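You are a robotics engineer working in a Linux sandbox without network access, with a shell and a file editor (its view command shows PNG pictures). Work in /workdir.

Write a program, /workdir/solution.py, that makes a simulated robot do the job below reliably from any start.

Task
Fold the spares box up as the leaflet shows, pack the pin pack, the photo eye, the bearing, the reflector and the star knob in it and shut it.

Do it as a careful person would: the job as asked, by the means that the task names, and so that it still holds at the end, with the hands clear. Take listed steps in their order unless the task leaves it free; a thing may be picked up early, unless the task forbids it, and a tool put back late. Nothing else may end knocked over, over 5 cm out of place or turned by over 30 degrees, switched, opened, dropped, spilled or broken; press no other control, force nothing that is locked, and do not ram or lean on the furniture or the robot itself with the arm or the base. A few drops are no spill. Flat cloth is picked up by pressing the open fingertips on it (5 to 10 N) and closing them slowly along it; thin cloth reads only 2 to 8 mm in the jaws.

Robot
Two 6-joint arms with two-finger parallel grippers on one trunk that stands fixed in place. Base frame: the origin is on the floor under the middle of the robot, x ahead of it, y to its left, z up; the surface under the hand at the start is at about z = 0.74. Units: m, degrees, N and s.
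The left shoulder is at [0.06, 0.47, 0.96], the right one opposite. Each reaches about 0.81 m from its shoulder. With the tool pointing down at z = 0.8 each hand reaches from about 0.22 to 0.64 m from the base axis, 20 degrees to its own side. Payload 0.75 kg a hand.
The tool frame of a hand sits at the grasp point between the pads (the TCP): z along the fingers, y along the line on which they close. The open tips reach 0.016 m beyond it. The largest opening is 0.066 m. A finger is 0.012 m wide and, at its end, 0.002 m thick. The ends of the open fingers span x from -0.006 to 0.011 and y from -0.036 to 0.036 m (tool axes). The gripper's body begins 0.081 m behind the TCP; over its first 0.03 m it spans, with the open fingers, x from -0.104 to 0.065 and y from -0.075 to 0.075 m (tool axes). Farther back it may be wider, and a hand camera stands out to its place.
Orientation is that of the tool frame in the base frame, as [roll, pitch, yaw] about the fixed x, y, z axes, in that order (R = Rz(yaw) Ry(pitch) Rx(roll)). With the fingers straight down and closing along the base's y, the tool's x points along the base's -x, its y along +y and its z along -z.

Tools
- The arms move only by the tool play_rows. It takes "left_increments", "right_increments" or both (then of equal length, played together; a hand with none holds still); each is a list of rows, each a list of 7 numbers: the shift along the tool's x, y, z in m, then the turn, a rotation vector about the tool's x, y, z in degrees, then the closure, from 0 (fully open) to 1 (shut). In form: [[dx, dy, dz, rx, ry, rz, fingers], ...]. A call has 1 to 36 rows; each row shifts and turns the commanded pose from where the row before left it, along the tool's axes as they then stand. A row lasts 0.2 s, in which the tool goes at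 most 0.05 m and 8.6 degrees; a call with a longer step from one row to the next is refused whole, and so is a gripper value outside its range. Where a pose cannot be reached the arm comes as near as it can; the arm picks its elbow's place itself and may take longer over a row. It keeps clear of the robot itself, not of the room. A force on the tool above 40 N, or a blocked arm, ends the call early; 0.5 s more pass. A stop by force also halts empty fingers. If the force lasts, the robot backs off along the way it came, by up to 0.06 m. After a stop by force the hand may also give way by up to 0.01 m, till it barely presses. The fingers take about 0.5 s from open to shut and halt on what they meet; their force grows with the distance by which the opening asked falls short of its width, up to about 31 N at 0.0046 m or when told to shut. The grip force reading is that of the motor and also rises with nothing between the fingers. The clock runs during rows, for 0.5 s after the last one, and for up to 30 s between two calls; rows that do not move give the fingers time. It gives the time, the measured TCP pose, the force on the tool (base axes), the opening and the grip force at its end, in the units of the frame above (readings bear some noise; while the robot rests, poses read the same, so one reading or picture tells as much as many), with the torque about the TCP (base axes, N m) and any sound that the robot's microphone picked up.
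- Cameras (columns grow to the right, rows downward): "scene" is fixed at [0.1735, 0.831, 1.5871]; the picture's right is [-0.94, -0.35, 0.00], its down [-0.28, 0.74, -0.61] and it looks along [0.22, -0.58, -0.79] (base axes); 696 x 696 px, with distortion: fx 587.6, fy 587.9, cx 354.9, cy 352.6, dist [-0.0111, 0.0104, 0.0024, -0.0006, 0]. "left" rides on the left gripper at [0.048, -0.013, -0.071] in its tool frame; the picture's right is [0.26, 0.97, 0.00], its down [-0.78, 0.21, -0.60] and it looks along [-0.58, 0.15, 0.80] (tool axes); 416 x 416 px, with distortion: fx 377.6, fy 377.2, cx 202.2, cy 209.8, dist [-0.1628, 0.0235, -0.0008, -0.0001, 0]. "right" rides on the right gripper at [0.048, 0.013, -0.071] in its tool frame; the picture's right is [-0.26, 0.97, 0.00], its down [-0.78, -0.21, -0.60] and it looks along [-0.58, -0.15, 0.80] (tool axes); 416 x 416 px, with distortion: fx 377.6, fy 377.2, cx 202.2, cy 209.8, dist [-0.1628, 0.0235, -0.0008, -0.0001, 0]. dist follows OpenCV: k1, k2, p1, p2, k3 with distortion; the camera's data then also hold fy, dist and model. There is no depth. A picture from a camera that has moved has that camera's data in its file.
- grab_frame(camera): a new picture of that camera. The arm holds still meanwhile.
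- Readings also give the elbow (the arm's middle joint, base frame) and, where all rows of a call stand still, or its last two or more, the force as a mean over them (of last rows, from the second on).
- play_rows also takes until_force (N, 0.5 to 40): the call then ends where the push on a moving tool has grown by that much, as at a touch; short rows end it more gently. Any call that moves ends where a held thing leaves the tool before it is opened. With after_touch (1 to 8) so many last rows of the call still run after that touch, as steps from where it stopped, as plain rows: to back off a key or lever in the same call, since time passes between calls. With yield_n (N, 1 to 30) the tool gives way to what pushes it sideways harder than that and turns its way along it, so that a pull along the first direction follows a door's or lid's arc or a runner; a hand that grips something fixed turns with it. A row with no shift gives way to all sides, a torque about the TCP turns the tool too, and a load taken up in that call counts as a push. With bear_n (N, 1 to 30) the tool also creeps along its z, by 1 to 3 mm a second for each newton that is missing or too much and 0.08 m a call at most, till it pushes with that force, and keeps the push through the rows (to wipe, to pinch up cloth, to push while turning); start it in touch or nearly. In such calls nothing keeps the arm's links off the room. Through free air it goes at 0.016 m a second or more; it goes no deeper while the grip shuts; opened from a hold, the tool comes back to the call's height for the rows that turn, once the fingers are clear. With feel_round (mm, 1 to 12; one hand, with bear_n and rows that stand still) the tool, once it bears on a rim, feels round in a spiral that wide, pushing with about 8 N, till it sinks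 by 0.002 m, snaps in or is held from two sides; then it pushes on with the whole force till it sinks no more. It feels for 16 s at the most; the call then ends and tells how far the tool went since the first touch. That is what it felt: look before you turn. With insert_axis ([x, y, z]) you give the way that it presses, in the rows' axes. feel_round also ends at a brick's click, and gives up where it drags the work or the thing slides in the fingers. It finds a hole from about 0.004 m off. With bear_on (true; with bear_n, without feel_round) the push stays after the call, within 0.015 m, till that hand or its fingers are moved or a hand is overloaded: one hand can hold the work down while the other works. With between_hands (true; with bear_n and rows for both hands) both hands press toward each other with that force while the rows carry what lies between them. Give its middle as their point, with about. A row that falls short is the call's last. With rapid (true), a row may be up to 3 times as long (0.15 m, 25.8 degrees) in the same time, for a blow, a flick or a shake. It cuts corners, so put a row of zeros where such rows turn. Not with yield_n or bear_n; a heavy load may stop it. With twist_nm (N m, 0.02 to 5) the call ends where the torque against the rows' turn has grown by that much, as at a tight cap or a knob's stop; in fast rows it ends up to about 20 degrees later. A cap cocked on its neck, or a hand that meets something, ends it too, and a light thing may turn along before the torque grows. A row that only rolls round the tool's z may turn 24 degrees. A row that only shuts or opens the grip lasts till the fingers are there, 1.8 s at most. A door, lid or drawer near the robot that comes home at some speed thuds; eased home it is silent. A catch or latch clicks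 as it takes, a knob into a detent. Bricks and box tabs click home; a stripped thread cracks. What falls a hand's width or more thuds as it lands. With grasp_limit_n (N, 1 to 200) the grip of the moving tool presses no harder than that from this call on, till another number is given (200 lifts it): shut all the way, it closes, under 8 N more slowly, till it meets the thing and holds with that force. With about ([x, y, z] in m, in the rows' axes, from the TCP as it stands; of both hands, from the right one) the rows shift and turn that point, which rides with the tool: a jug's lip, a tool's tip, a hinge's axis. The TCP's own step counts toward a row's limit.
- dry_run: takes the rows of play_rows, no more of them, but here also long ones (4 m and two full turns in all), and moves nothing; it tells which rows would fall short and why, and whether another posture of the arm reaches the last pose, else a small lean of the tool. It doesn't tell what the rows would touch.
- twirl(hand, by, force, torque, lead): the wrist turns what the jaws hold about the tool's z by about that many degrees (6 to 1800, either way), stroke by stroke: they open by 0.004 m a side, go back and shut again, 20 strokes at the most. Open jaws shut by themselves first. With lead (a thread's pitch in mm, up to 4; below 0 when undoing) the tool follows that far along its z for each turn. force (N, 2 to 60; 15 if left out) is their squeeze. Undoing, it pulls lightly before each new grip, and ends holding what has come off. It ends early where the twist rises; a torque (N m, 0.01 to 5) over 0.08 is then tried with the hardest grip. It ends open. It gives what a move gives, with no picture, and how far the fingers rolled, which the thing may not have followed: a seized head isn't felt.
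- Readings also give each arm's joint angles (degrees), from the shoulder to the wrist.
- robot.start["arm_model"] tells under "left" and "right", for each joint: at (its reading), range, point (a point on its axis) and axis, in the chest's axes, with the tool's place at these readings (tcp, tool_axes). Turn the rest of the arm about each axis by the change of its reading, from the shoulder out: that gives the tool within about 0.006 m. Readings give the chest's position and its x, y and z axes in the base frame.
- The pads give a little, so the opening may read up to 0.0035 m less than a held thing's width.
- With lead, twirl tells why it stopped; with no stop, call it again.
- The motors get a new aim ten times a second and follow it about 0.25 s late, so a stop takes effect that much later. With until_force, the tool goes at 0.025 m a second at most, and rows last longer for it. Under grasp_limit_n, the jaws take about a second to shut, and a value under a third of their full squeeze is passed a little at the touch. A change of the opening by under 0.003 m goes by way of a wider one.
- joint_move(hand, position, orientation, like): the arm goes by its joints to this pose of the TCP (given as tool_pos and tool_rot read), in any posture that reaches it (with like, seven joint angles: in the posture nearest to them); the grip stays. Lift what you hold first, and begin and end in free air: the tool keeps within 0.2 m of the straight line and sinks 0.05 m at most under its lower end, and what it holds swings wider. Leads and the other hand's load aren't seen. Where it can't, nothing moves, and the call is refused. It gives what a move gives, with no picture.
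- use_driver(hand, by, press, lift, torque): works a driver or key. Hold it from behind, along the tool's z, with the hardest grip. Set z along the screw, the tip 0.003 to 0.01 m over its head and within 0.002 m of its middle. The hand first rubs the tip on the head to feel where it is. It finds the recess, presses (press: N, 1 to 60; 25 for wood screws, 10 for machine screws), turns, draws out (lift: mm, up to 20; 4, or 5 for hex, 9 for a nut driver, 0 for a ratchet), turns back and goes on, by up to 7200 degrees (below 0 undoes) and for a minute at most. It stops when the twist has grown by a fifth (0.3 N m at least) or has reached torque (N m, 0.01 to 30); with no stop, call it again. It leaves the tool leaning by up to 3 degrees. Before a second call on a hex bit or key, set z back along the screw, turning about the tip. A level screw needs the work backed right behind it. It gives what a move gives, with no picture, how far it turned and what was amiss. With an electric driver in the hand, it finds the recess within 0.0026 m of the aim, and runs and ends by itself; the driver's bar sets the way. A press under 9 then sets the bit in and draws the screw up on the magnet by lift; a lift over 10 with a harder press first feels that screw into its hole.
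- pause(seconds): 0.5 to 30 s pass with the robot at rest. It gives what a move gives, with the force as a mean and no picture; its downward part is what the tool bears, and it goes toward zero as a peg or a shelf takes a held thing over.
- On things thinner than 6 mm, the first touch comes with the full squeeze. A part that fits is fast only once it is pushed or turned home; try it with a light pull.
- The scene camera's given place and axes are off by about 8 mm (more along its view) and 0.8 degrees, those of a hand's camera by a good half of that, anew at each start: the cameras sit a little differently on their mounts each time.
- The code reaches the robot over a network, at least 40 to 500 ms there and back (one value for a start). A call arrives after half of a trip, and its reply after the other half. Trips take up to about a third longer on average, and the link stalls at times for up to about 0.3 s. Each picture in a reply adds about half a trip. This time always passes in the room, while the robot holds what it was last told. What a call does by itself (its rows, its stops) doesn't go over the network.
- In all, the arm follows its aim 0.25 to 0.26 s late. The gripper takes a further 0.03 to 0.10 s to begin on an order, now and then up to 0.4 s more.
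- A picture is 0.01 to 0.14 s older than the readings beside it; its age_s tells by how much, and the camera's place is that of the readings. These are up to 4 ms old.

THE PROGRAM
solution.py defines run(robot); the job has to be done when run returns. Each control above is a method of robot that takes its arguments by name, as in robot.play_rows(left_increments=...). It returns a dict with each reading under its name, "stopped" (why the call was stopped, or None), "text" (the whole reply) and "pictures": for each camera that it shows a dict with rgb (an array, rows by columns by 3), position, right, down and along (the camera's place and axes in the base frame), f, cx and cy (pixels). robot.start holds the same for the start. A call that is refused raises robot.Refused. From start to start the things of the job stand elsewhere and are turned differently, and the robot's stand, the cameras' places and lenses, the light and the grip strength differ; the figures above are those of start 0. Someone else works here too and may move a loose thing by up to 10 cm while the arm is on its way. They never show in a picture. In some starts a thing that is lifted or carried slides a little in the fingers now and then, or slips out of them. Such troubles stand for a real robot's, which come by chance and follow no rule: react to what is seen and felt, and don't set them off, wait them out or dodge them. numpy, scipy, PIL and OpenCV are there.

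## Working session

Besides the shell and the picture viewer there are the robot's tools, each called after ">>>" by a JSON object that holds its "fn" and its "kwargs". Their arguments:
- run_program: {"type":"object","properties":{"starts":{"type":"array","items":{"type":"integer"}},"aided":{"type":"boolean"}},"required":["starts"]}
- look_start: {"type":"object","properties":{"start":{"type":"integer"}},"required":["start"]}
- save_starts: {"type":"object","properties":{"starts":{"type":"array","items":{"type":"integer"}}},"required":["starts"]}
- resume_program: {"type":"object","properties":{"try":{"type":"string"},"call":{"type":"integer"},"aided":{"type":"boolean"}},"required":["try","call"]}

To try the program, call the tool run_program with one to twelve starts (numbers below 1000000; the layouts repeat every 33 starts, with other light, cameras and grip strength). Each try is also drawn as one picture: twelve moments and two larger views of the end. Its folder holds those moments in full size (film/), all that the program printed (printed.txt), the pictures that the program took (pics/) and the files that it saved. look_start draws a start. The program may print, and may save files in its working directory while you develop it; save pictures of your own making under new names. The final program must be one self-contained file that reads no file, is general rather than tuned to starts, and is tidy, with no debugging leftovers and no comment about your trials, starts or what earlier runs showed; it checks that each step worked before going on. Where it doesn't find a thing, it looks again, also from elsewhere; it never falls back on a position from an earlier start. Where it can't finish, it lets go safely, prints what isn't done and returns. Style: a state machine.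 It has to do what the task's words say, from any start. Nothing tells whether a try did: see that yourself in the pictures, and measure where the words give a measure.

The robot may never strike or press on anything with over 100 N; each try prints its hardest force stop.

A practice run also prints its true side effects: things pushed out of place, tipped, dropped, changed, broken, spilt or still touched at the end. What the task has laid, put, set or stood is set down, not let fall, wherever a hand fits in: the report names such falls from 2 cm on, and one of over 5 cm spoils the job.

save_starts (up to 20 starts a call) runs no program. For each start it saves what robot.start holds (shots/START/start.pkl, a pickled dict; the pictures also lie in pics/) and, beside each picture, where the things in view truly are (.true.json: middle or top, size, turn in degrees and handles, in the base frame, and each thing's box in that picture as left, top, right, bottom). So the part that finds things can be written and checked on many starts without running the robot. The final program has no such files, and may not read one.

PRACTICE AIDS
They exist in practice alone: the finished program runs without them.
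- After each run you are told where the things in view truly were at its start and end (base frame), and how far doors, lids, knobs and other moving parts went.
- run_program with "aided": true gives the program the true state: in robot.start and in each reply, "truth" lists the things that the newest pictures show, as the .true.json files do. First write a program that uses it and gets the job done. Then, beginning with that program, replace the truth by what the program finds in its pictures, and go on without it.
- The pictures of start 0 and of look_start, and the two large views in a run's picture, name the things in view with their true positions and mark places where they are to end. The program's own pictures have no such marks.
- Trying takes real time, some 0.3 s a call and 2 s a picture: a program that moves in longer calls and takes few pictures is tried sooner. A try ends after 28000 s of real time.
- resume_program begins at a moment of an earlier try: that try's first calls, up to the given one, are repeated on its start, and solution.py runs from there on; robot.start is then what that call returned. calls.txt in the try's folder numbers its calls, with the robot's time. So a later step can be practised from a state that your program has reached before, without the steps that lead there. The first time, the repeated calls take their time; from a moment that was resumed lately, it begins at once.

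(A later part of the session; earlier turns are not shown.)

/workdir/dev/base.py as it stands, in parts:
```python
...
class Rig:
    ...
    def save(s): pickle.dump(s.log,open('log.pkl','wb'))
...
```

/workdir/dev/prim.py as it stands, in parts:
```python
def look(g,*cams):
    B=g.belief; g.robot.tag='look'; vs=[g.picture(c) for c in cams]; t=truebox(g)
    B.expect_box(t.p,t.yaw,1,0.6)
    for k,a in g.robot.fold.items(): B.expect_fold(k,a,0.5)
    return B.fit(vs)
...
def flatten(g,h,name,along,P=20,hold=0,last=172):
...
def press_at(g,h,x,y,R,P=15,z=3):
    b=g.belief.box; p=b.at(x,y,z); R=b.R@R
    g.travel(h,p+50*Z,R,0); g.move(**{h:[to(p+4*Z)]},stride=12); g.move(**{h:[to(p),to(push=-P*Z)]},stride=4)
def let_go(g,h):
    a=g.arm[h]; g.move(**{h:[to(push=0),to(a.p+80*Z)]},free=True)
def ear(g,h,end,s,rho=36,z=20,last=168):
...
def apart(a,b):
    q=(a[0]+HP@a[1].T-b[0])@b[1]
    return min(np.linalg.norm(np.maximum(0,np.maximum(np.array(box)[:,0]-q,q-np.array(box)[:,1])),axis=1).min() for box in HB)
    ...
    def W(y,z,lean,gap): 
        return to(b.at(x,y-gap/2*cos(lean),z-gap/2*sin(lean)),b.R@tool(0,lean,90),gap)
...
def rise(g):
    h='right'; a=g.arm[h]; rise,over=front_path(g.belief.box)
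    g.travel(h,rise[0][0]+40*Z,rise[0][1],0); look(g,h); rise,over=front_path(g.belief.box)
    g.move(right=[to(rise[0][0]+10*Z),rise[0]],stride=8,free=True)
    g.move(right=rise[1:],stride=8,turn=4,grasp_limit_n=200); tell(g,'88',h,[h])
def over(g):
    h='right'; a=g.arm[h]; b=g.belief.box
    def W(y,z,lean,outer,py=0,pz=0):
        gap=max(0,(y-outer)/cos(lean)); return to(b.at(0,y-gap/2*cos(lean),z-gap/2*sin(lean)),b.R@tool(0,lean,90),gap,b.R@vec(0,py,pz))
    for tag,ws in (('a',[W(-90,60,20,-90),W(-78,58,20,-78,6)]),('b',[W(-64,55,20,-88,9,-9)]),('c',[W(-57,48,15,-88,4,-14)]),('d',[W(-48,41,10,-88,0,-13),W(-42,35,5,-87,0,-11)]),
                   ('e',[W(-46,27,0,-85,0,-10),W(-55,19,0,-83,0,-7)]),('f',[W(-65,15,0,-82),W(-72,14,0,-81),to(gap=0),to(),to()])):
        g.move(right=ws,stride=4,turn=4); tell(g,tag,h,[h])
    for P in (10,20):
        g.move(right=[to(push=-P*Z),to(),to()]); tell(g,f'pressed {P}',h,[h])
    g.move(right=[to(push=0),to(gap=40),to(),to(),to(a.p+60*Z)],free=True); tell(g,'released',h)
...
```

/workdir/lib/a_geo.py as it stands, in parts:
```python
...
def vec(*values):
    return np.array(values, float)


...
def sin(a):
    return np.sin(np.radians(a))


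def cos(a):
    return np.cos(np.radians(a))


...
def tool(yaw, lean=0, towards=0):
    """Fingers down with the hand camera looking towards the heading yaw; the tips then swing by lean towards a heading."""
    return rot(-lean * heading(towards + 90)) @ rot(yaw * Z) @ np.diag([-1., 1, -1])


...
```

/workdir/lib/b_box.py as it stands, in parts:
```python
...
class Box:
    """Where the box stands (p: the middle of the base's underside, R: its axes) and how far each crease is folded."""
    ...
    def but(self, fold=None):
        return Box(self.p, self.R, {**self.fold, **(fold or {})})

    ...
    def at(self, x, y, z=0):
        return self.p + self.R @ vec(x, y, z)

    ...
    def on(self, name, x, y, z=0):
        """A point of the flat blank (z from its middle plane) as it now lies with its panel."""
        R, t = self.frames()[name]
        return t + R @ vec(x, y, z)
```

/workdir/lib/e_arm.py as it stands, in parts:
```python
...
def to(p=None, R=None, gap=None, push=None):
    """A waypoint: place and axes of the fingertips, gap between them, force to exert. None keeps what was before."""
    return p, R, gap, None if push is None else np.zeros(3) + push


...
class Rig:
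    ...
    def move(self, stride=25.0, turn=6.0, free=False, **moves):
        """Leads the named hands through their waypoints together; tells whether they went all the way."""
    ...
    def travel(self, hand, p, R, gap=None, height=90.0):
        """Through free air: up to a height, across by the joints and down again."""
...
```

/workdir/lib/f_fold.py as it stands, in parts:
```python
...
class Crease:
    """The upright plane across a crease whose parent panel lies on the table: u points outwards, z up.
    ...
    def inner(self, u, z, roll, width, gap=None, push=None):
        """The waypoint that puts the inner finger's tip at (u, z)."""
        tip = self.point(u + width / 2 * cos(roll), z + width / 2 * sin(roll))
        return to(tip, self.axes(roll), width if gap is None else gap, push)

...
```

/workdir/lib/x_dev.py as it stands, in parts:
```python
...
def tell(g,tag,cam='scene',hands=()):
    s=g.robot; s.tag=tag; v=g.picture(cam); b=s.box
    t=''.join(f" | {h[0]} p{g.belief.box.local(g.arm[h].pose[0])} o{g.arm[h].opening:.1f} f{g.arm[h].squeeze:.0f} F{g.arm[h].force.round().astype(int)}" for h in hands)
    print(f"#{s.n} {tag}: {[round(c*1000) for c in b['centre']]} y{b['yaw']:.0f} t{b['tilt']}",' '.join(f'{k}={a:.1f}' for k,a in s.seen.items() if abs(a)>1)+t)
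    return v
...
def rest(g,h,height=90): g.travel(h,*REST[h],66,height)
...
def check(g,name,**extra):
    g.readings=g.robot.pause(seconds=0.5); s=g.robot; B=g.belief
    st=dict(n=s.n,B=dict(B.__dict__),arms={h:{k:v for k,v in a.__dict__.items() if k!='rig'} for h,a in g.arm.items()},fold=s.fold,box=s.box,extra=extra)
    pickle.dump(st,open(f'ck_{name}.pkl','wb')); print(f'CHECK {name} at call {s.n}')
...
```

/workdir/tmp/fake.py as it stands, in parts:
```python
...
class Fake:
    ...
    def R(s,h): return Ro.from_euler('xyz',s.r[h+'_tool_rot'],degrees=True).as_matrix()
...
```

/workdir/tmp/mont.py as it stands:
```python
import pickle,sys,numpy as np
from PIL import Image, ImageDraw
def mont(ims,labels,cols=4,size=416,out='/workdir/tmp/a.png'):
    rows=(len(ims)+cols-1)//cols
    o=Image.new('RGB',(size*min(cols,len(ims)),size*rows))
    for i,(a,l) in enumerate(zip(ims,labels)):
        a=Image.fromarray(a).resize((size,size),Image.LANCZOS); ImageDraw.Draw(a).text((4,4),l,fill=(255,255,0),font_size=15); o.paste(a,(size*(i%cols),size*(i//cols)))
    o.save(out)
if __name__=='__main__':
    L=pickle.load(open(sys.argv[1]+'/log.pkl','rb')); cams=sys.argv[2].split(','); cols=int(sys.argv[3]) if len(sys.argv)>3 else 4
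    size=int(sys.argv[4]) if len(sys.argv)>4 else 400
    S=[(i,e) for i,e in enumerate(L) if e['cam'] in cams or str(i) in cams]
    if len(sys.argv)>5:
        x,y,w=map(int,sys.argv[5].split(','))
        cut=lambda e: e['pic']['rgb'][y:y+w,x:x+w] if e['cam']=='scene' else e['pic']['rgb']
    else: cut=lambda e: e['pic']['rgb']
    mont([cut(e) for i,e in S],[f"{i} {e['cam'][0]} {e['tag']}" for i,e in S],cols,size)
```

>>> {"fn": "resume_program", "kwargs": {"try": "049_start31", "call": 503, "aided": true}}

```text
start 31: the program ran to its end; ended at 745 s after 72 calls; force stops 1, the hardest at 40 N; side effects: none; picture: runs/050_start31/film.png
truly, at the start (base frame, m): spares box middle [0.409, 0.27, 0.741], turned -12.0 degrees; pin pack middle [0.464, -0.107, 0.751], turned 67.0 degrees; spares box inside top [0.41, 0.272, 0.743], turned -12.0 degrees; photo eye middle [0.319, -0.023, 0.75], turned 149.0 degrees; bearing middle [0.56, -0.153, 0.748], turned -94.0 degrees; reflector middle [0.452, 0.03, 0.748], turned 21.0 degrees; star knob middle [0.312, 0.052, 0.752], turned 5.0 degrees; spares box left side middle [0.303, 0.294, 0.741], turned to 0.0 degrees (shut 90.0, open 0.0); spares box left front ear middle [0.281, 0.192, 0.741], turned to -0.0 degrees (shut 90.0, open 0.0); spares box front wall middle [0.387, 0.171, 0.741], turned to -0.0 degrees (shut 90.0, open 0.0); spares box wall top middle [0.382, 0.145, 0.741], turned to -0.0 degrees (shut 90.0, open 0.0); spares box inner wall middle [0.376, 0.12, 0.741], turned to 0.0 degrees (shut 90.0, open 0.0); spares box left back ear middle [0.325, 0.392, 0.741], turned to 0.0 degrees (shut 90.0, open 0.0); spares box back wall middle [0.431, 0.369, 0.741], turned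 to -0.0 degrees (shut 90.0, open 0.0); spares box right side middle [0.516, 0.246, 0.741], turned to 0.0 degrees (shut 90.0, open 0.0); spares box right front ear middle [0.493, 0.145, 0.741], turned to -0.0 degrees (shut 90.0, open 0.0)
truly, at the end (base frame, m): spares box middle [0.365, 0.016, 0.741], turned 0.0 degrees; pin pack middle [0.449, -0.289, 0.751], turned 90.0 degrees; spares box inside top [0.365, 0.017, 0.743], turned 0.0 degrees; photo eye middle [0.281, -0.281, 0.75], turned 89.0 degrees; bearing middle [0.56, -0.153, 0.748], turned -94.0 degrees; reflector middle [0.542, -0.292, 0.748], turned 91.0 degrees; star knob middle [0.359, -0.295, 0.752], turned -149.0 degrees; spares box wall top middle [0.365, -0.093, 0.78], turned to 21.7 degrees (shut 90.0, open 0.0); spares box inner wall middle [0.365, -0.076, 0.797], turned to 70.0 degrees (shut 90.0, open 0.0); spares box front wall middle [0.365, -0.078, 0.759], turned to 51.4 degrees (shut 90.0, open 0.0); spares box left front ear middle [0.302, -0.064, 0.769], turned to 82.9 degrees (shut 90.0, open 0.0); spares box right front ear middle [0.424, -0.063, 0.766], turned to 84.4 degrees (shut 90.0, open 0.0); spares box left side middle [0.274, 0.016, 0.764], turned to 79.1 degrees (shut 90.0, open 0.0); spares box right side middle [0.453, 0.016, 0.764], turned to 86.4 degrees (shut 90.0, open 0.0)
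truly, parts that move: spares box left side turns from 90 (shut) to 0 (open) degrees: 0 at the start, 0 to 87.7 on the way, 79.1 at the end; spares box left front ear turns from 90 (shut) to 0 (open) degrees: -0 at the start, -1 to 151.6 on the way, 82.9 at the end; spares box front wall turns from 90 (shut) to 0 (open) degrees: -0 at the start, -0.2 to 92.5 on the way, 51.4 at the end; spares box wall top turns from 90 (shut) to 0 (open) degrees: -0 at the start, -0 to 39.6 on the way, 21.7 at the end; spares box inner wall turns from 90 (shut) to 0 (open) degrees: 0 at the start, -0.1 to 124 on the way, 70 at the end; spares box left back ear turns from 90 (shut) to 0 (open) degrees: 0 at the start, -1 to 0 on the way, -0.9 at the end; spares box back wall turns from 90 (shut) to 0 (open) degrees: -0 at the start, -0.1 to 0.1 on the way, 0 at the end; spares box right side turns from 90 (shut) to 0 (open) degrees: 0 at the start, 0 to 145.9 on the way, 86.4 at the end
-1 t0 front ear-=79.4 side-=87.7 back ear+=-8.6 inner=13.0 front ear+=82.7 wing-=98.9 side+=86.5 | r p[-52.3 -82.8  22.7] o2.0 f28 F[ -6 -10   3]
#536 front ear- full: [363, 14, 741] y-1 t0 front ear-=151.6 side-=83.0 back ear+=-8.6 wing-=98.9 front ear+=82.7 side+=86.5 flap=99.9 | r p[-72.7 -44.6  22.6] o5.2 f28 F[5 8 1]
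#538 released: [363, 14, 741] y-1 t0 front ear-=82.9 back ear+=-8.6 side-=79.1 wing-=98.9 inner=13.0 front ear+=82.7 side+=86.5
CHECK ears at call 545
#550 88: [363, 15, 741] y-1 t0 inner=28.5 top=8.4 front=72.8 front ear+=86.9 side-=78.4 side+=84.4 back ear+=-8.6 wing-=98.9 | r p[  1.8 -85.9  76.2] o0.0 f22 F[-6 -9  2]
CHECK risen at call 551
#553 a: [363, 15, 741] y-1 t0 inner=20.6 top=5.1 front=90.7 front ear+=90.8 side-=78.0 side+=84.3 back ear+=-8.6 wing-=98.9 | r p[ -1.6 -74.   63.4] o0.0 f22 F[ -6 -12   2]
#555 b: [363, 15, 741] y-1 t0 top=27.4 inner=39.4 front=92.4 front ear+=115.4 side-=77.8 side+=83.6 back ear+=-8.6 wing-=98.9 | r p[ -2.5 -68.6  53.9] o26.4 f1 F[ 0 -7  9]
#557 c: [363, 15, 741] y-1 t0 top=25.8 inner=62.4 front=92.3 front ear+=112.7 side-=78.9 side+=83.5 back ear+=-8.6 wing-=98.9 | r p[ -3.  -69.7  46.9] o32.8 f1 F[-3 -7 17]
  MSG#558 stopped in row 4 (right hand): the force on the tool passed its limit at 40 N (the readings are from after the stop); the commanded pose is now the measured one
#559 d: [363, 15, 741] y0 t0 top=29.4 inner=61.2 front=92.2 front ear+=110.4 side-=79.9 side+=83.5 back ear+=-8.6 wing-=98.9 | r p[ -1.9 -73.3  47. ] o46.0 f0 F[3 6 3]
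#561 e: [364, 16, 741] y0 t0 top=20.6 inner=99.2 front=90.7 front ear+=92.2 side-=81.9 side+=83.3 back ear+=-8.6 wing-=98.9 | r p[  1.7 -63.   36.5] o30.8 f7 F[-2 -3 14]
#563 f: [364, 16, 741] y0 t0 top=22.3 inner=112.4 front=89.3 front ear+=89.5 side-=83.6 side+=83.8 back ear+=-8.6 wing-=98.9 | r p[  2.1 -67.8  35. ] o21.6 f24 F[1 3 3]
#565 pressed 10: [365, 17, 741] y0 t0 top=29.2 inner=118.7 front=89.6 front ear+=89.6 side-=85.5 side+=85.5 back ear+=-8.6 wing-=98.9 | r p[  3.  -70.2  33.9] o15.6 f27 F[-7 -9 22]
#567 pressed 20: [365, 17, 741] y0 t0 top=39.6 inner=123.9 front=90.5 front ear+=89.9 side-=86.8 side+=86.8 back ear+=-8.6 wing-=98.9 | r p[  3.1 -71.4  31.2] o12.0 f17 F[-1 -3 26]
#569 released: [365, 16, 741] y0 t0 inner=70.0 top=21.7 front=51.4 side-=79.2 side+=86.4 front ear+=84.4 back ear+=-8.6 wing-=98.9
#574 front: [365, 16, 741] y0 t0 top=21.7 inner=70.0 front=51.4 front ear-=82.9 front ear+=84.4 side-=79.1 side+=86.4
CHECK front at call 575
```

```bash
cd /workdir && head -14 runs/050_start31/printed.txt | cut -c1-330; python tmp/mont.py runs/050_start31 0,1,2,3,4,5 3 400
```

```text
  MSG#504 right joints allow a turn about the tool's z of: [200.0, -150.0]
  MSG#506 right joints allow a turn about the tool's z of: [200.0, -150.0]
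[-88.8 -40.2  31.8] [-88.7 -40.1  32.7]
  MSG#507 right joints allow a turn about the tool's z of: [200.0, -140.0]
#508 side- 0: [367, 13, 741] y0 t0 back ear+=-6.6 side-=78.9 wing-=98.9 front ear+=-6.6 side+=84.8 flap=99.9 | r p[-14.3 -64.4   1.3] o39.6 f0 F[ -7 -16  14]
  MSG#509 right joints allow a turn about the tool's z of: [200.0, -140.0]
#510 released: [367, 13, 741] y0 t0 side-=78.9 back ear+=-6.6 wing+=100.3 wing-=98.9 side+=84.8 flap=99.9 front ear+=-6.6
  MSG#511 right joints allow a turn about the tool's z of: [220.0, -130.0]
  MSG#513 right joints allow a turn about the tool's z of: [220.0, -120.0]
[ 84.6 -40.4  35.9] [ 85.1 -40.   34.9]
  MSG#514 right joints allow a turn about the tool's z of: [220.0, -130.0]
#515 side+ -10: [363, 13, 741] y-1 t0 side+=145.9 back ear+=-19.1 front ear+=-19.0 wing+=100.3 wing-=98.9 side-=78.8 flap=99.9 | r p[ 32.4 -35.9  22.1] o39.6 f0 F[ 7  3 24]
  MSG#516 right joints allow a turn about the tool's z of: [220.0, -130.0]
#517 released: [363, 13, 741] y-1 t0 side+=86.2 back ear+=-8.6 front ear+=-8.4 wing+=100.3 wing-=98.9 flap=99.9 side-=78.8
```

View /workdir/tmp/a.png

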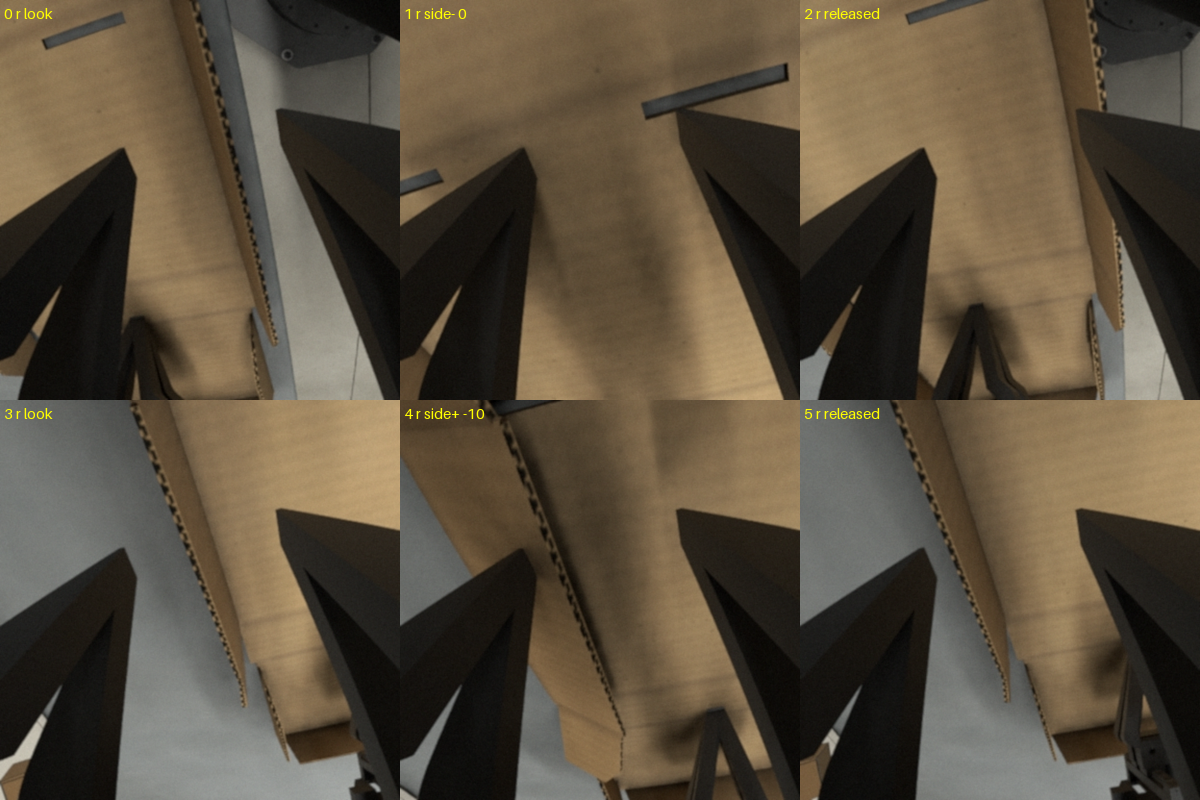

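```bash
cd /workdir && python - <<'E'
s=open('dev/prim.py').read()
i=s.index("    for tag,ws in (('a',"); j=s.index("        g.move(right=ws,stride=4,turn=4); tell(g,tag,h,[h])\n    for P in")
s=s[:i]+'''    for tag,ws in (('a',[W(-90,60,20,-90),W(-78,58,20,-78,5)]),('b',[W(-67,55,20,-88,6,-7)]),('c',[W(-64,48,15,-88,2,-12)]),('c2',[W(-61,42,10,-88,0,-14)]),('d',[W(-54,36,5,-88,0,-12),W(-47,29,0,-87,0,-9)]),
                   ('e',[W(-48,22,0,-85,0,-7),W(-55,17,0,-83,0,-5)]),('f',[W(-65,14,0,-82),W(-72,13,0,-81),to(gap=0),to(),to()])):
'''+s[j:]
open('dev/prim.py','w').write(s)
E
cat > dev/e25.py <<'E'
def main(g):
    flatten(g,'right','side-',40,P=26,last=162); check(g,'sides')
    ear(g,'right',-1,1); ear(g,'right',-1,-1); rest(g,'right'); let_go(g,'left'); look(g,'left')
    press_at(g,'left',0,25,tool(0,35,-90),25); check(g,'ears'); rise(g); check(g,'risen'); over(g)
    rest(g,'right'); let_go(g,'left'); rest(g,'left'); tell(g,'front'); check(g,'front')
E
./mk e25.py 050_start31/ck_sides && python tmp/fake.py 31 | grep -E "^side|rows|Error|Trouble"
cat > tmp/t3.py <<'E'
exec(open('/workdir/tmp/ld.py').read()); exec(open('/workdir/dev/prim.py').read())
b=Box(vec(363,13,0),np.eye(3)); c=Crease(b,'right','side-',40)
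print([round(apart(c.inner(-49,3,r,30)[:2],(b.at(0,110,3),tool(0,25,-90)))) for r in (0,20,40)])
E
python tmp/t3.py
```

```text
side- 79 flat 79 o24/24 f0 F0 -> 79 [363, 13]
rows 460
[20, 19, 19]
```

>>> {"fn": "resume_program", "kwargs": {"try": "050_start31", "call": 518, "aided": true}}

```text
start 31: the program ran to its end; ended at 765 s after 71 calls; force stops 0; side effects: none; picture: runs/051_start31/film.png
truly, at the start (base frame, m): spares box middle [0.409, 0.27, 0.741], turned -12.0 degrees; pin pack middle [0.464, -0.107, 0.751], turned 67.0 degrees; spares box inside top [0.41, 0.272, 0.743], turned -12.0 degrees; photo eye middle [0.319, -0.023, 0.75], turned 149.0 degrees; bearing middle [0.56, -0.153, 0.748], turned -94.0 degrees; reflector middle [0.452, 0.03, 0.748], turned 21.0 degrees; star knob middle [0.312, 0.052, 0.752], turned 5.0 degrees; spares box left side middle [0.303, 0.294, 0.741], turned to 0.0 degrees (shut 90.0, open 0.0); spares box left front ear middle [0.281, 0.192, 0.741], turned to -0.0 degrees (shut 90.0, open 0.0); spares box front wall middle [0.387, 0.171, 0.741], turned to -0.0 degrees (shut 90.0, open 0.0); spares box wall top middle [0.382, 0.145, 0.741], turned to -0.0 degrees (shut 90.0, open 0.0); spares box inner wall middle [0.376, 0.12, 0.741], turned to 0.0 degrees (shut 90.0, open 0.0); spares box left back ear middle [0.325, 0.392, 0.741], turned to 0.0 degrees (shut 90.0, open 0.0); spares box back wall middle [0.431, 0.369, 0.741], turned to -0.0 degrees (shut 90.0, open 0.0); spares box right side middle [0.516, 0.246, 0.741], turned to 0.0 degrees (shut 90.0, open 0.0); spares box right front ear middle [0.493, 0.145, 0.741], turned to -0.0 degrees (shut 90.0, open 0.0)
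truly, at the end (base frame, m): spares box middle [0.364, 0.014, 0.742], turned 0.0 degrees; pin pack middle [0.449, -0.289, 0.751], turned 90.0 degrees; spares box inside top [0.364, 0.016, 0.743], turned 0.0 degrees; photo eye middle [0.281, -0.281, 0.75], turned 89.0 degrees; bearing middle [0.56, -0.153, 0.748], turned -94.0 degrees; reflector middle [0.542, -0.292, 0.748], turned 91.0 degrees; star knob middle [0.359, -0.295, 0.752], turned -149.0 degrees; spares box wall top middle [0.363, -0.093, 0.779], turned to 50.5 degrees (shut 90.0, open 0.0); spares box inner wall middle [0.363, -0.074, 0.795], turned to 46.9 degrees (shut 90.0, open 0.0); spares box front wall middle [0.363, -0.079, 0.759], turned to 49.6 degrees (shut 90.0, open 0.0); spares box left front ear middle [0.303, -0.063, 0.767], turned to 85.7 degrees (shut 90.0, open 0.0); spares box right front ear middle [0.423, -0.065, 0.766], turned to 84.1 degrees (shut 90.0, open 0.0); spares box left side middle [0.275, 0.015, 0.764], turned to 84.5 degrees (shut 90.0, open 0.0); spares box right side middle [0.452, 0.014, 0.764], turned to 86.4 degrees (shut 90.0, open 0.0)
truly, parts that move: spares box left side turns from 90 (shut) to 0 (open) degrees: 0 at the start, 0 to 150.4 on the way, 84.5 at the end; spares box left front ear turns from 90 (shut) to 0 (open) degrees: -0 at the start, -32.7 to 157.5 on the way, 85.7 at the end; spares box front wall turns from 90 (shut) to 0 (open) degrees: -0 at the start, -0 to 91.5 on the way, 49.6 at the end; spares box wall top turns from 90 (shut) to 0 (open) degrees: -0 at the start, -0 to 94.6 on the way, 50.5 at the end; spares box inner wall turns from 90 (shut) to 0 (open) degrees: 0 at the start, 0 to 83.9 on the way, 46.9 at the end; spares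 box left back ear turns from 90 (shut) to 0 (open) degrees: 0 at the start, -33 to 0 on the way, -13.4 at the end; spares box back wall turns from 90 (shut) to 0 (open) degrees: -0 at the start, -0.1 to 0.1 on the way, -0 at the end; spares box right side turns from 90 (shut) to 0 (open) degrees: 0 at the start, 0 to 145.9 on the way, 86.4 at the end
-8.6 back ear-=-13.5 wing+=100.3 wing-=98.9 inner=13.0 | r p[-74.9 -39.5  21.9] o4.0 f28 F[ 7 17 -6]
#550 released: [364, 14, 741] y0 t0 front ear-=85.7 back ear+=-8.6 back ear-=-13.5 side-=84.5 wing+=100.3 wing-=98.9 inner=13.0
CHECK ears at call 557
#562 88: [364, 15, 741] y0 t0 inner=28.2 top=8.3 front=71.0 front ear+=86.6 front ear-=86.5 side+=84.4 side-=84.2 back ear+=-8.6 back ear-=-13.4 | r p[  2.2 -88.3  76.2] o0.0 f21 F[-5 -9  2]
CHECK risen at call 563
#565 a: [364, 15, 741] y0 t0 inner=21.1 top=4.9 front=89.6 front ear-=89.5 front ear+=89.5 side+=84.2 side-=83.9 back ear+=-8.5 back ear-=-13.4 | r p[ -2.3 -75.2  63. ] o0.0 f21 F[-5 -9  2]
#567 b: [364, 15, 741] y0 t0 top=20.8 inner=38.4 front=91.5 front ear-=102.1 front ear+=102.5 side+=83.8 side-=83.6 back ear+=-8.5 back ear-=-13.4 | r p[ -2.6 -72.2  55.9] o22.4 f1 F[ 0 -3 10]
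#569 c: [364, 15, 741] y0 t0 top=59.3 inner=45.8 front=82.1 front ear-=88.3 front ear+=88.3 side+=84.1 side-=84.1 back ear+=-8.5 back ear-=-13.4 | r p[ -2.7 -75.2  44.6] o23.2 f2 F[-2 -2 13]
#571 c2: [364, 15, 741] y0 t0 top=85.6 front=86.1 inner=47.1 front ear-=89.3 front ear+=89.3 side+=89.4 side-=89.4 back ear+=-8.5 back ear-=-13.4 | r p[ -2.8 -76.2  34.3] o28.4 f4 F[-2  0 10]
#573 d: [364, 15, 741] y0 t0 top=87.9 inner=52.7 front=87.2 front ear-=89.4 front ear+=89.4 side+=89.5 side-=89.4 back ear+=-8.5 back ear-=-13.4 | r p[ -8.  -70.8  21.2] o40.8 f2 F[-6 -6  4]
#575 e: [364, 15, 741] y0 t0 inner=54.8 front=88.2 top=94.6 front ear-=89.5 front ear+=89.5 side+=89.6 side-=89.6 back ear+=-8.5 back ear-=-13.4 | r p[ -6.  -66.7  14.4] o28.4 f1 F[0 3 5]
#577 f: [364, 15, 741] y0 t0 inner=82.1 front=88.5 top=83.0 front ear-=89.5 front ear+=89.5 side+=89.4 side-=89.1 back ear+=-8.5 back ear-=-13.4 | r p[ -5.6 -71.7  14.5] o17.2 f21 F[ 5 13 -4]
#579 pressed 10: [364, 15, 741] y0 t0 inner=83.0 front=88.5 top=82.4 front ear-=89.5 front ear+=89.5 side+=89.4 side-=89.1 back ear+=-8.5 back ear-=-13.4 | r p[ -5.6 -71.7  14.4] o16.8 f20 F[-2  0 13]
#581 pressed 20: [364, 15, 741] y0 t0 inner=83.9 front=88.5 top=81.9 front ear-=89.5 front ear+=89.5 side+=89.4 side-=89.1 back ear+=-8.5 back ear-=-13.4 | r p[ -5.6 -71.8  14.3] o16.8 f19 F[ 1  4 23]
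#583 released: [364, 15, 741] y0 t0 inner=46.9 top=50.5 front=49.7 front ear-=85.7 front ear+=84.1 side+=86.4 side-=84.5 back ear+=-8.5 back ear-=-13.4
#588 front: [364, 14, 742] y0 t0 top=50.5 inner=46.9 front=49.6 front ear-=85.7 front ear+=84.1 side-=84.5 side+=86.4
CHECK front at call 589
```

```bash
cd /workdir && cat > dev/e26.py <<'E'
def main(g):
    h='right'; a=g.arm[h]; b=g.belief.box
    def W(y,z,lean,outer,py=0,pz=0):
        gap=max(0,(y-outer)/cos(lean)); return to(b.at(0,y-gap/2*cos(lean),z-gap/2*sin(lean)),b.R@tool(0,lean,90),gap,b.R@vec(0,py,pz))
    for tag,ws in (('c',[W(-90,60,20,-90),W(-78,58,20,-78,5),W(-67,55,20,-88,6,-7),W(-64,48,15,-88,2,-12)]),('c2',[W(-61,42,10,-88,0,-11)]),('d',[W(-54,34,5,-88,0,-7),W(-47,25,0,-87,0,-5)]),
                   ('e',[W(-47,14,0,-85,0,-2),W(-50,7,0,-83)])):
        g.move(right=ws,stride=4,turn=4); tell(g,tag,h,[h])
    check(g,'low')
    g.move(right=[W(-57,6,0,-82),W(-62,6,0,-81),to(gap=0),to(),to()],stride=4); tell(g,'f',h,[h])
    for P in (6,12,18,0,-10,-20):
        g.move(right=[to(b.at(0,-74,6),push=P*Z),to(),to()]); tell(g,f'pull {P}',h,[h])
    g.move(right=[to(push=0),to(gap=40),to(),to(),to(a.p+70*Z)],free=True); tell(g,'released',h)
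    rest(g,'right'); let_go(g,'left'); rest(g,'left'); tell(g,'front'); check(g,'front')
E
./mk e26.py 051_start31/ck_risen && python tmp/fake.py 31 | grep -E "^side|rows|Error|Trouble"
```

```text
rows 142
```

>>> {"fn": "resume_program", "kwargs": {"try": "051_start31", "call": 563, "aided": true}}

```text
start 31: the program ran to its end; ended at 771 s after 31 calls; force stops 0; side effects: none; picture: runs/052_start31/film.png
truly, at the start (base frame, m): spares box middle [0.409, 0.27, 0.741], turned -12.0 degrees; pin pack middle [0.464, -0.107, 0.751], turned 67.0 degrees; spares box inside top [0.41, 0.272, 0.743], turned -12.0 degrees; photo eye middle [0.319, -0.023, 0.75], turned 149.0 degrees; bearing middle [0.56, -0.153, 0.748], turned -94.0 degrees; reflector middle [0.452, 0.03, 0.748], turned 21.0 degrees; star knob middle [0.312, 0.052, 0.752], turned 5.0 degrees; spares box left side middle [0.303, 0.294, 0.741], turned to 0.0 degrees (shut 90.0, open 0.0); spares box left front ear middle [0.281, 0.192, 0.741], turned to -0.0 degrees (shut 90.0, open 0.0); spares box front wall middle [0.387, 0.171, 0.741], turned to -0.0 degrees (shut 90.0, open 0.0); spares box wall top middle [0.382, 0.145, 0.741], turned to -0.0 degrees (shut 90.0, open 0.0); spares box inner wall middle [0.376, 0.12, 0.741], turned to 0.0 degrees (shut 90.0, open 0.0); spares box left back ear middle [0.325, 0.392, 0.741], turned to 0.0 degrees (shut 90.0, open 0.0); spares box back wall middle [0.431, 0.369, 0.741], turned to -0.0 degrees (shut 90.0, open 0.0); spares box right side middle [0.516, 0.246, 0.741], turned to 0.0 degrees (shut 90.0, open 0.0); spares box right front ear middle [0.493, 0.145, 0.741], turned to -0.0 degrees (shut 90.0, open 0.0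)
truly, at the end (base frame, m): spares box middle [0.365, 0.015, 0.741], turned 0.0 degrees; pin pack middle [0.449, -0.289, 0.751], turned 90.0 degrees; spares box inside top [0.365, 0.017, 0.743], turned 0.0 degrees; photo eye middle [0.281, -0.281, 0.75], turned 89.0 degrees; bearing middle [0.56, -0.153, 0.748], turned -94.0 degrees; reflector middle [0.542, -0.292, 0.748], turned 91.0 degrees; star knob middle [0.359, -0.295, 0.752], turned -149.0 degrees; spares box wall top middle [0.365, -0.061, 0.787], turned to 80.0 degrees (shut 90.0, open 0.0); spares box left front ear middle [0.307, -0.061, 0.765], turned to 89.6 degrees (shut 90.0, open 0.0); spares box inner wall middle [0.365, -0.057, 0.766], turned to 99.0 degrees (shut 90.0, open 0.0); spares box right front ear middle [0.423, -0.06, 0.765], turned to 89.6 degrees (shut 90.0, open 0.0); spares box left side middle [0.278, 0.015, 0.764], turned to 88.7 degrees (shut 90.0, open 0.0); spares box right side middle [0.452, 0.016, 0.764], turned to 88.7 degrees (shut 90.0, open 0.0)
truly, parts that move: spares box left side turns from 90 (shut) to 0 (open) degrees: 0 at the start, 0 to 150.4 on the way, 88.7 at the end; spares box left front ear turns from 90 (shut) to 0 (open) degrees: -0 at the start, -32.7 to 157.5 on the way, 89.6 at the end; spares box front wall turns from 90 (shut) to 0 (open) degrees: -0 at the start, -0 to 89.9 on the way, 89.4 at the end; spares box wall top turns from 90 (shut) to 0 (open) degrees: -0 at the start, -0 to 97.5 on the way, 80 at the end; spares box inner wall turns from 90 (shut) to 0 (open) degrees: 0 at the start, 0 to 108.7 on the way, 99 at the end; spares box left back ear turns from 90 (shut) to 0 (open) degrees: 0 at the start, -33 to 0 on the way, -13.4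 at the end; spares box back wall turns from 90 (shut) to 0 (open) degrees: -0 at the start, -0.1 to 0.4 on the way, 0 at the end; spares box right side turns from 90 (shut) to 0 (open) degrees: 0 at the start, 0 to 90 on the way, 88.7 at the end
#565 c: [364, 15, 741] y0 t0 top=65.6 inner=38.7 front=84.0 front ear-=88.7 front ear+=88.7 side+=84.8 side-=84.8 back ear+=-8.5 back ear-=-13.4 | r p[ -2.2 -75.9  43.6] o26.0 f2 F[-1 -3 12]
#567 c2: [364, 15, 741] y0 t0 top=85.9 inner=38.8 front=85.7 front ear-=89.3 front ear+=89.3 side+=89.2 side-=89.2 back ear+=-8.5 back ear-=-13.4 | r p[ -2.2 -75.3  37.4] o26.0 f2 F[-3 -2 10]
#569 d: [364, 15, 741] y0 t0 top=96.8 inner=39.7 front=87.9 front ear-=89.6 front ear+=89.5 side+=90.0 side-=89.9 back ear+=-8.5 back ear-=-13.4 | r p[ -3.2 -68.6  22. ] o40.4 f1 F[-5 -8  6]
#571 e: [364, 15, 741] y0 t0 inner=50.1 front=88.3 top=97.5 front ear-=89.5 front ear+=89.5 side+=90.0 side-=90.0 back ear+=-8.5 back ear-=-13.4 | r p[ -1.9 -64.7  10.8] o31.6 f2 F[1 1 7]
CHECK low at call 572
#574 f: [364, 15, 741] y0 t0 inner=92.2 front=88.8 top=76.6 front ear-=89.6 front ear+=89.5 side+=88.6 side-=88.3 back ear+=-8.5 back ear-=-13.4 | r p[ -2.8 -71.6   7.5] o16.8 f22 F[2 4 0]
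#576 pull 6: [364, 15, 741] y0 t0 inner=108.7 front=89.9 top=71.5 front ear-=89.6 front ear+=89.6 side+=88.3 side-=88.3 back ear+=-8.5 back ear-=-13.4 | r p[ -2.6 -75.1   7.8] o8.4 f16 F[ 1  2 -3]
#578 pull 12: [364, 15, 742] y0 t0 inner=108.7 front=89.9 top=71.5 front ear-=89.6 front ear+=89.6 side+=88.3 side-=88.3 back ear+=-8.5 back ear-=-13.4 | r p[ -2.5 -75.1   7.9] o8.4 f16 F[-3 -4 -9]
#580 pull 18: [364, 15, 742] y0 t0 inner=108.7 front=89.9 top=71.5 front ear-=89.6 front ear+=89.6 side+=88.3 side-=88.3 back ear+=-8.5 back ear-=-13.4 | r p[ -2.1 -75.3   8.4] o8.4 f16 F[ -4  -7 -12]
#582 pull 0: [365, 15, 741] y0 t0 inner=108.6 front=89.9 top=71.6 front ear-=89.6 front ear+=89.6 side+=88.4 side-=88.4 back ear+=-8.5 back ear-=-13.4 | r p[ -1.3 -74.9   7.8] o8.4 f16 F[4 9 0]
#584 pull -10: [365, 15, 741] y0 t0 inner=107.7 front=89.9 top=72.5 front ear-=89.6 front ear+=89.6 side+=88.4 side-=88.4 back ear+=-8.5 back ear-=-13.4 | r p[ -1.2 -74.9   7.6] o8.4 f17 F[-3 -3 14]
  MSG#585 heard: click, click
#586 pull -20: [365, 15, 741] y0 t0 front=89.6 inner=100.1 top=80.4 front ear-=89.6 front ear+=89.6 side+=88.7 side-=88.7 back ear+=-8.5 back ear-=-13.4 | r p[ -1.1 -74.9   6.9] o8.4 f17 F[-1 -1 21]
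#588 released: [365, 15, 741] y0 t0 top=80.0 inner=99.0 front=89.4 front ear-=89.6 front ear+=89.6 side+=88.7 side-=88.7 back ear+=-8.5 back ear-=-13.4
#593 front: [365, 15, 741] y0 t0 top=80.0 front=89.4 front ear-=89.6 inner=99.0 front ear+=89.6 side-=88.7 side+=88.7
CHECK front at call 594
```

```bash
cd /workdir && python - <<'E'
import pickle,numpy as np,glob
from PIL import Image
print(sorted(glob.glob('tmp/*.png')))
import json
best=[]
for n in range(40):
    P=pickle.load(open(f'shots/{n}/start.pkl','rb'))['pictures']['scene']
    a=P['rgb'].astype(int); w=((a.min(2)>150)&(a.max(2)-a.min(2)<40)).sum(); best.append((w,n,np.round(P['position'],2)))
print(sorted(best,key=lambda t:-t[0])[:8])
E
ls runs/002_start1/pics runs/004_start12/pics runs/005_start12/pics | head -40; sed -n 1,30p dev/e1.py
```

```text
['tmp/a.png', 'tmp/sheet0.png', 'tmp/sheet18.png', 'tmp/sheet27.png', 'tmp/sheet9.png']
[(np.int64(189673), 24, array([0.33, 0.88, 1.41])), (np.int64(170931), 21, array([0.34, 0.98, 1.39])), (np.int64(76599), 35, array([-0.13,  1.08,  1.79])), (np.int64(68851), 23, array([0.41, 0.74, 1.44])), (np.int64(66772), 22, array([0.04, 0.9 , 1.38])), (np.int64(66666), 37, array([0.13, 0.87, 1.44])), (np.int64(58813), 16, array([0.2 , 0.9 , 1.45])), (np.int64(52392), 4, array([0.15, 1.48, 1.9 ]))]
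runs/002_start1/pics:
000_left.json
000_left.png
000_right.json
000_right.png
000_scene.json
000_scene.png

runs/004_start12/pics:
000_left.json
000_left.png
000_right.json
000_right.png
000_scene.json
000_scene.png
003_left.json
003_left.png
005_left.json
005_left.png
007_left.json
007_left.png
010_left.json
010_left.png
012_left.json
012_left.png
014_left.json
014_left.png

runs/005_start12/pics:
000_left.json
000_left.png
000_right.json
000_right.png
000_scene.json
000_scene.png
002_left.json
002_left.png
004_left.json
004_left.png
006_left.json
def main(g):
    T={t['name']:t for t in g.robot.start['truth']}; b=T['spares box']; c=np.array(b['centre']); yaw=b['yaw']
    B=lambda x,y,z: np.r_[c[:2],TABLE]+rz(yaw)@np.array([x,y,z])/1000
    g.jm('right',[0.3,-0.3,0.95],DOWN)
    for i,(p,R) in enumerate([(B(-60,0,200),tool_rot(0)),(B(0,0,150),tool_rot(0,-25,0)),(B(0,0,150),tool_rot(-60,-20,-60)),(B(0,0,150),tool_rot(-120,-10,-120)),(B(0,0,150),tool_rot(60,-25,60)),(B(0,0,120),tool_rot(-60,30,-60)),(B(0,60,80),tool_rot(-60))]):
        try: g.jm('left',p,R)
        except g.robot.Refused as e: print(e); continue
        g.say('view',['left']); g.grab('left','view')
    for gr in (0.25,0.5,0.75,1,0):
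        g.go(left=[(None,None,gr)]*3); g.say('grip',['left']); g.grab('left','grip')
    R=tool_rot(-60)
    for z in (50,40,35,30,25,20,15,10,5,0,-5):
        g.go(left=[(B(0,20,z),R),(None,),(None,)]); g.say(f'z{z}',['left'])
    g.grab('left','pressed'); g.tell('pressed')
    g.go(left=[(B(0,20,5),R),(None,),(None,)]); g.say('eased',['left'])
    g.go(left=[(B(0,70,5),R),(None,),(None,)],step=0.01); g.say('drag',['left']); g.tell('dragged'); g.grab('left','dragged')
    g.go(left=[(B(0,70,5),tool_rot(-30)),(None,),(None,)],turn=4); g.say('turn',['left']); g.tell('turned'); g.grab('left','turned')
    g.go(left=[(B(0,70,60),),(None,),(None,)]); g.say('up',['left'])
    g.go(left=[(B(0,70,-20),)],until_force=5); print(g.last['text']); g.cmd['left']=g.pose('left')
    g.go(left=[(None,),(None,)]); g.say('after',['left'])
    g.go(left=[(g.cmd['left'][0]+[0,0,0.05],),(None,),(None,)]); g.say('up',['left'])
```

View /workdir/runs/052_start31/film.png

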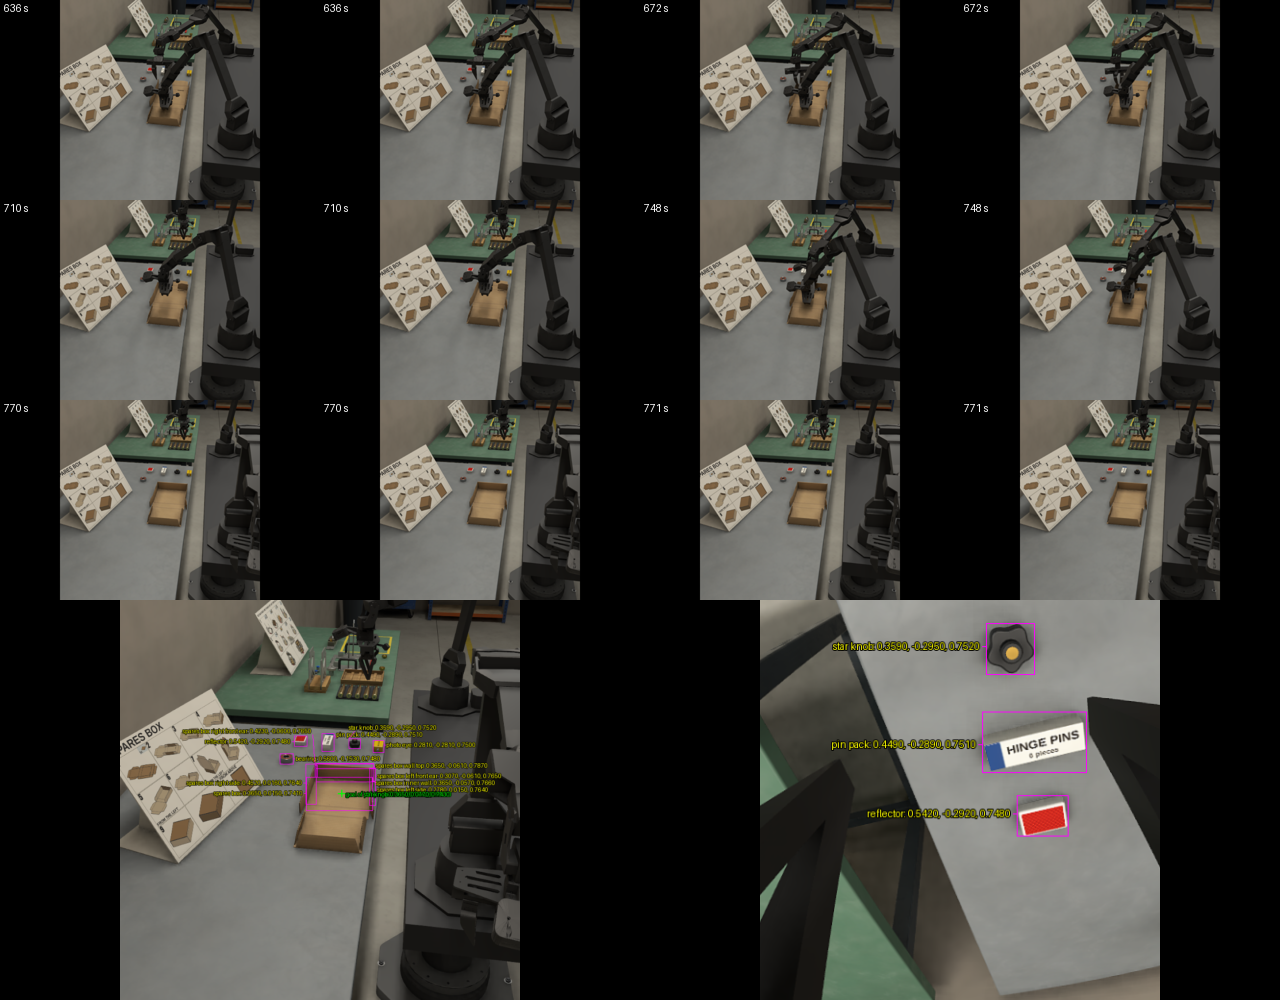

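```bash
cd /workdir && python - <<'E'
import pickle,numpy as np
from PIL import Image
o=Image.new('RGB',(1500,750))
for k,n in enumerate((23,24)):
    a=pickle.load(open(f'shots/{n}/start.pkl','rb'))['pictures']['scene']['rgb']
    o.paste(Image.fromarray(a).resize((750,750),Image.LANCZOS),(750*k,0))
o.save('tmp/a.png')
E
ls runs/002_start1 runs/002_start1/film
```

```text
runs/002_start1:
picsls: cannot access 'runs/002_start1/film': No such file or directory
```

View /workdir/tmp/a.png

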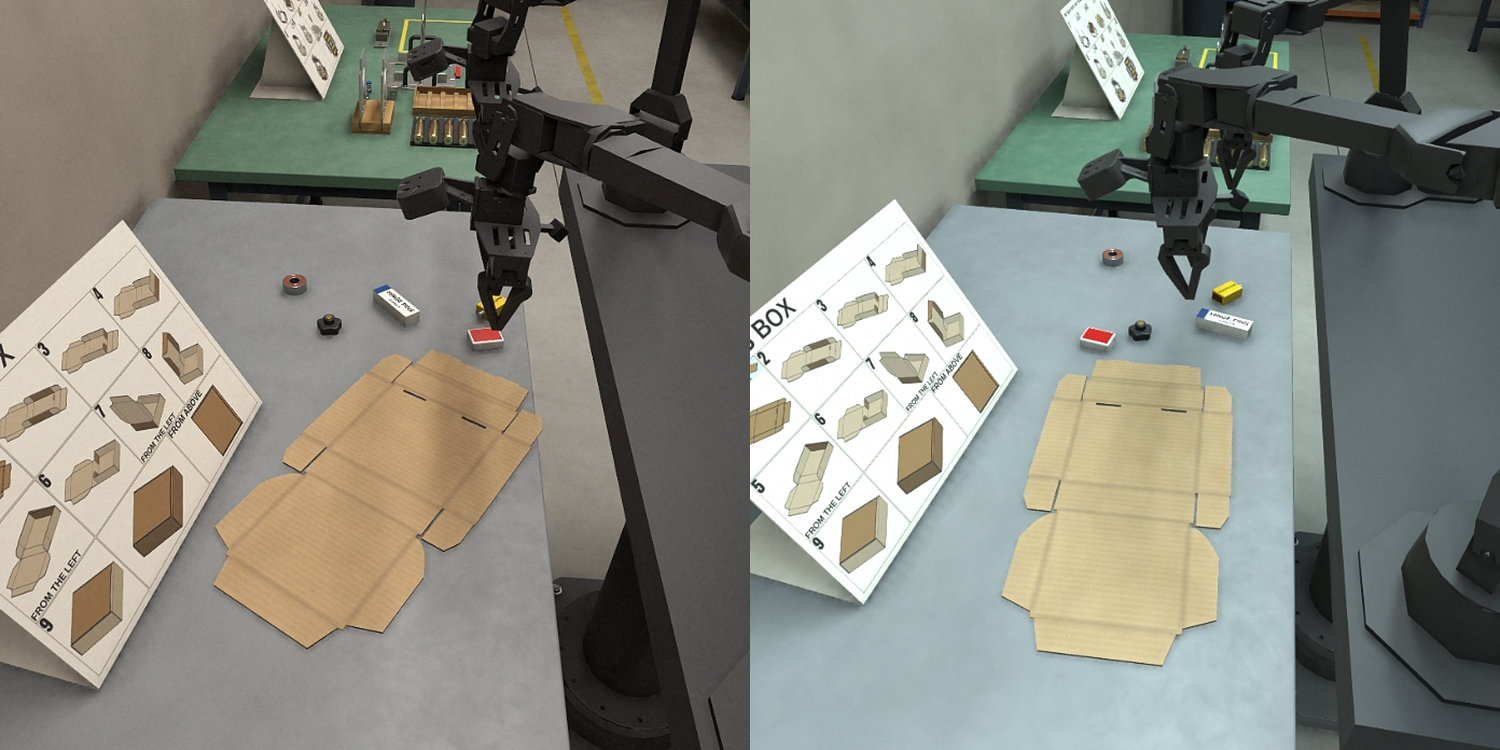

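```bash
cd /workdir && cat >> dev/prim.py <<'E'
def lift_lid(g,top=50):
    h='left'; a=g.arm[h]; f=g.robot.fold['flap']
    def pose(th,r=24):
        b=g.belief.box; fl=f-0.6*th; lean=90-(th+fl)
        return b.but({'back':th,'flap':fl}).on('flap',0,272.5+r),b.R@tool(0,-lean,90)
    g.travel(h,*pose(0,70),30); look(g,h)
    g.move(left=[to(*pose(0))],stride=10,free=True); g.move(left=[to(gap=0),to(),to()],grasp_limit_n=200)
    g.move(left=[to(*pose(t)) for t in np.linspace(0,top,8)],stride=15); tell(g,'lid lifted',h,[h])
    g.move(left=[to(*pose(t)) for t in np.linspace(top,top*0.45,4)]+[to(gap=40),to(),to(),to(*pose(top*0.45,80))],stride=15,free=True); tell(g,'let go',h)
def lid_pose(b,back,lid,rho,lean,off=0,gap=0):
    return to(b.but({'back':back,'lid':lid}).on('lid',0,124+rho,-1.5-off),b.R@tool(0,lean,-90),gap)
E
cat > dev/e27.py <<'E'
def main(g):
    look(g,'scene'); press_at(g,'right',0,-35,tool(0,25,90),18); check(g,'held')
    ear(g,'left',1,1,rho=32); ear(g,'left',1,-1,rho=32); check(g,'ears')
    lift_lid(g); h='left'; a=g.arm[h]; b=g.belief.box; th=g.robot.fold['back']
    w=lid_pose(b,th-8,0,165,45); g.travel(h,w[0]+vec(0,25,40),w[1],0); g.move(left=[w,lid_pose(b,th-8,0,135,45)],stride=12,free=True); tell(g,'under',h,[h])
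    g.move(left=[lid_pose(b,t,0,135,45,np.interp(t,[20,75],[18,0])) for t in np.linspace(th+5,92,10)],stride=15); tell(g,'up',h,[h]); check(g,'up')
    g.move(left=[lid_pose(b,90,t,130,45) for t in (5,10,15,20)],stride=15); tell(g,'20',h,[h])
    r=g.arm['right']; g.move(right=[to(push=0),to(r.p-50*r.R[:,2]),to(b.at(0,-150,70))],free=True); tell(g,'right off',h,[h])
    for ts in ((30,40,50),(60,70),(76,82),(86,90),(94,)):
        g.move(left=[lid_pose(b,90,t,125,np.interp(t,[20,70],[45,10])) for t in ts],stride=10); tell(g,f'lid {ts[-1]}',h,[h]); tell(g,'','right')
    g.move(left=[to(push=-15*Z),to(),to()]); tell(g,'pressed',h,[h]); check(g,'pressed')
    g.move(left=[to(push=0),to(a.p+60*Z)],stride=5,free=True); tell(g,'released',h); rest(g,'left'); tell(g,'end')
E
./mk e27.py 052_start31/ck_front && python tmp/fake.py 31 | grep -E "pitch|rows|Error|Trouble"
```

```text
#606 back ear+ half pitch 0: [365, 15, 741] y0 t0  | l p[56.  77.6 26.7] o0.0 f0 F[-1  1  0]
#616 back ear- half pitch 5: [365, 15, 741] y0 t0  | l p[-56.7  78.6  26.4] o0.0 f0 F[-1  1  0]
rows 451
```

```bash
cd /workdir && sed -i "s/press_at(g,'right',0,-35,tool(0,25,90),18); check/press_at(g,'right',0,-75,tool(0,30,90),20,48.5); tell(g,'held','right',['right']); check/; s/to(r.p-50\*r.R\[:,2\]),to(b.at(0,-150,70))/to(r.p+15*Z),to(b.at(0,-170,70))/" dev/e27.py && ./mk e27.py 052_start31/ck_front && python tmp/fake.py 31 | grep -E "rows|Error|Trouble"
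```

```text
rows 450
```

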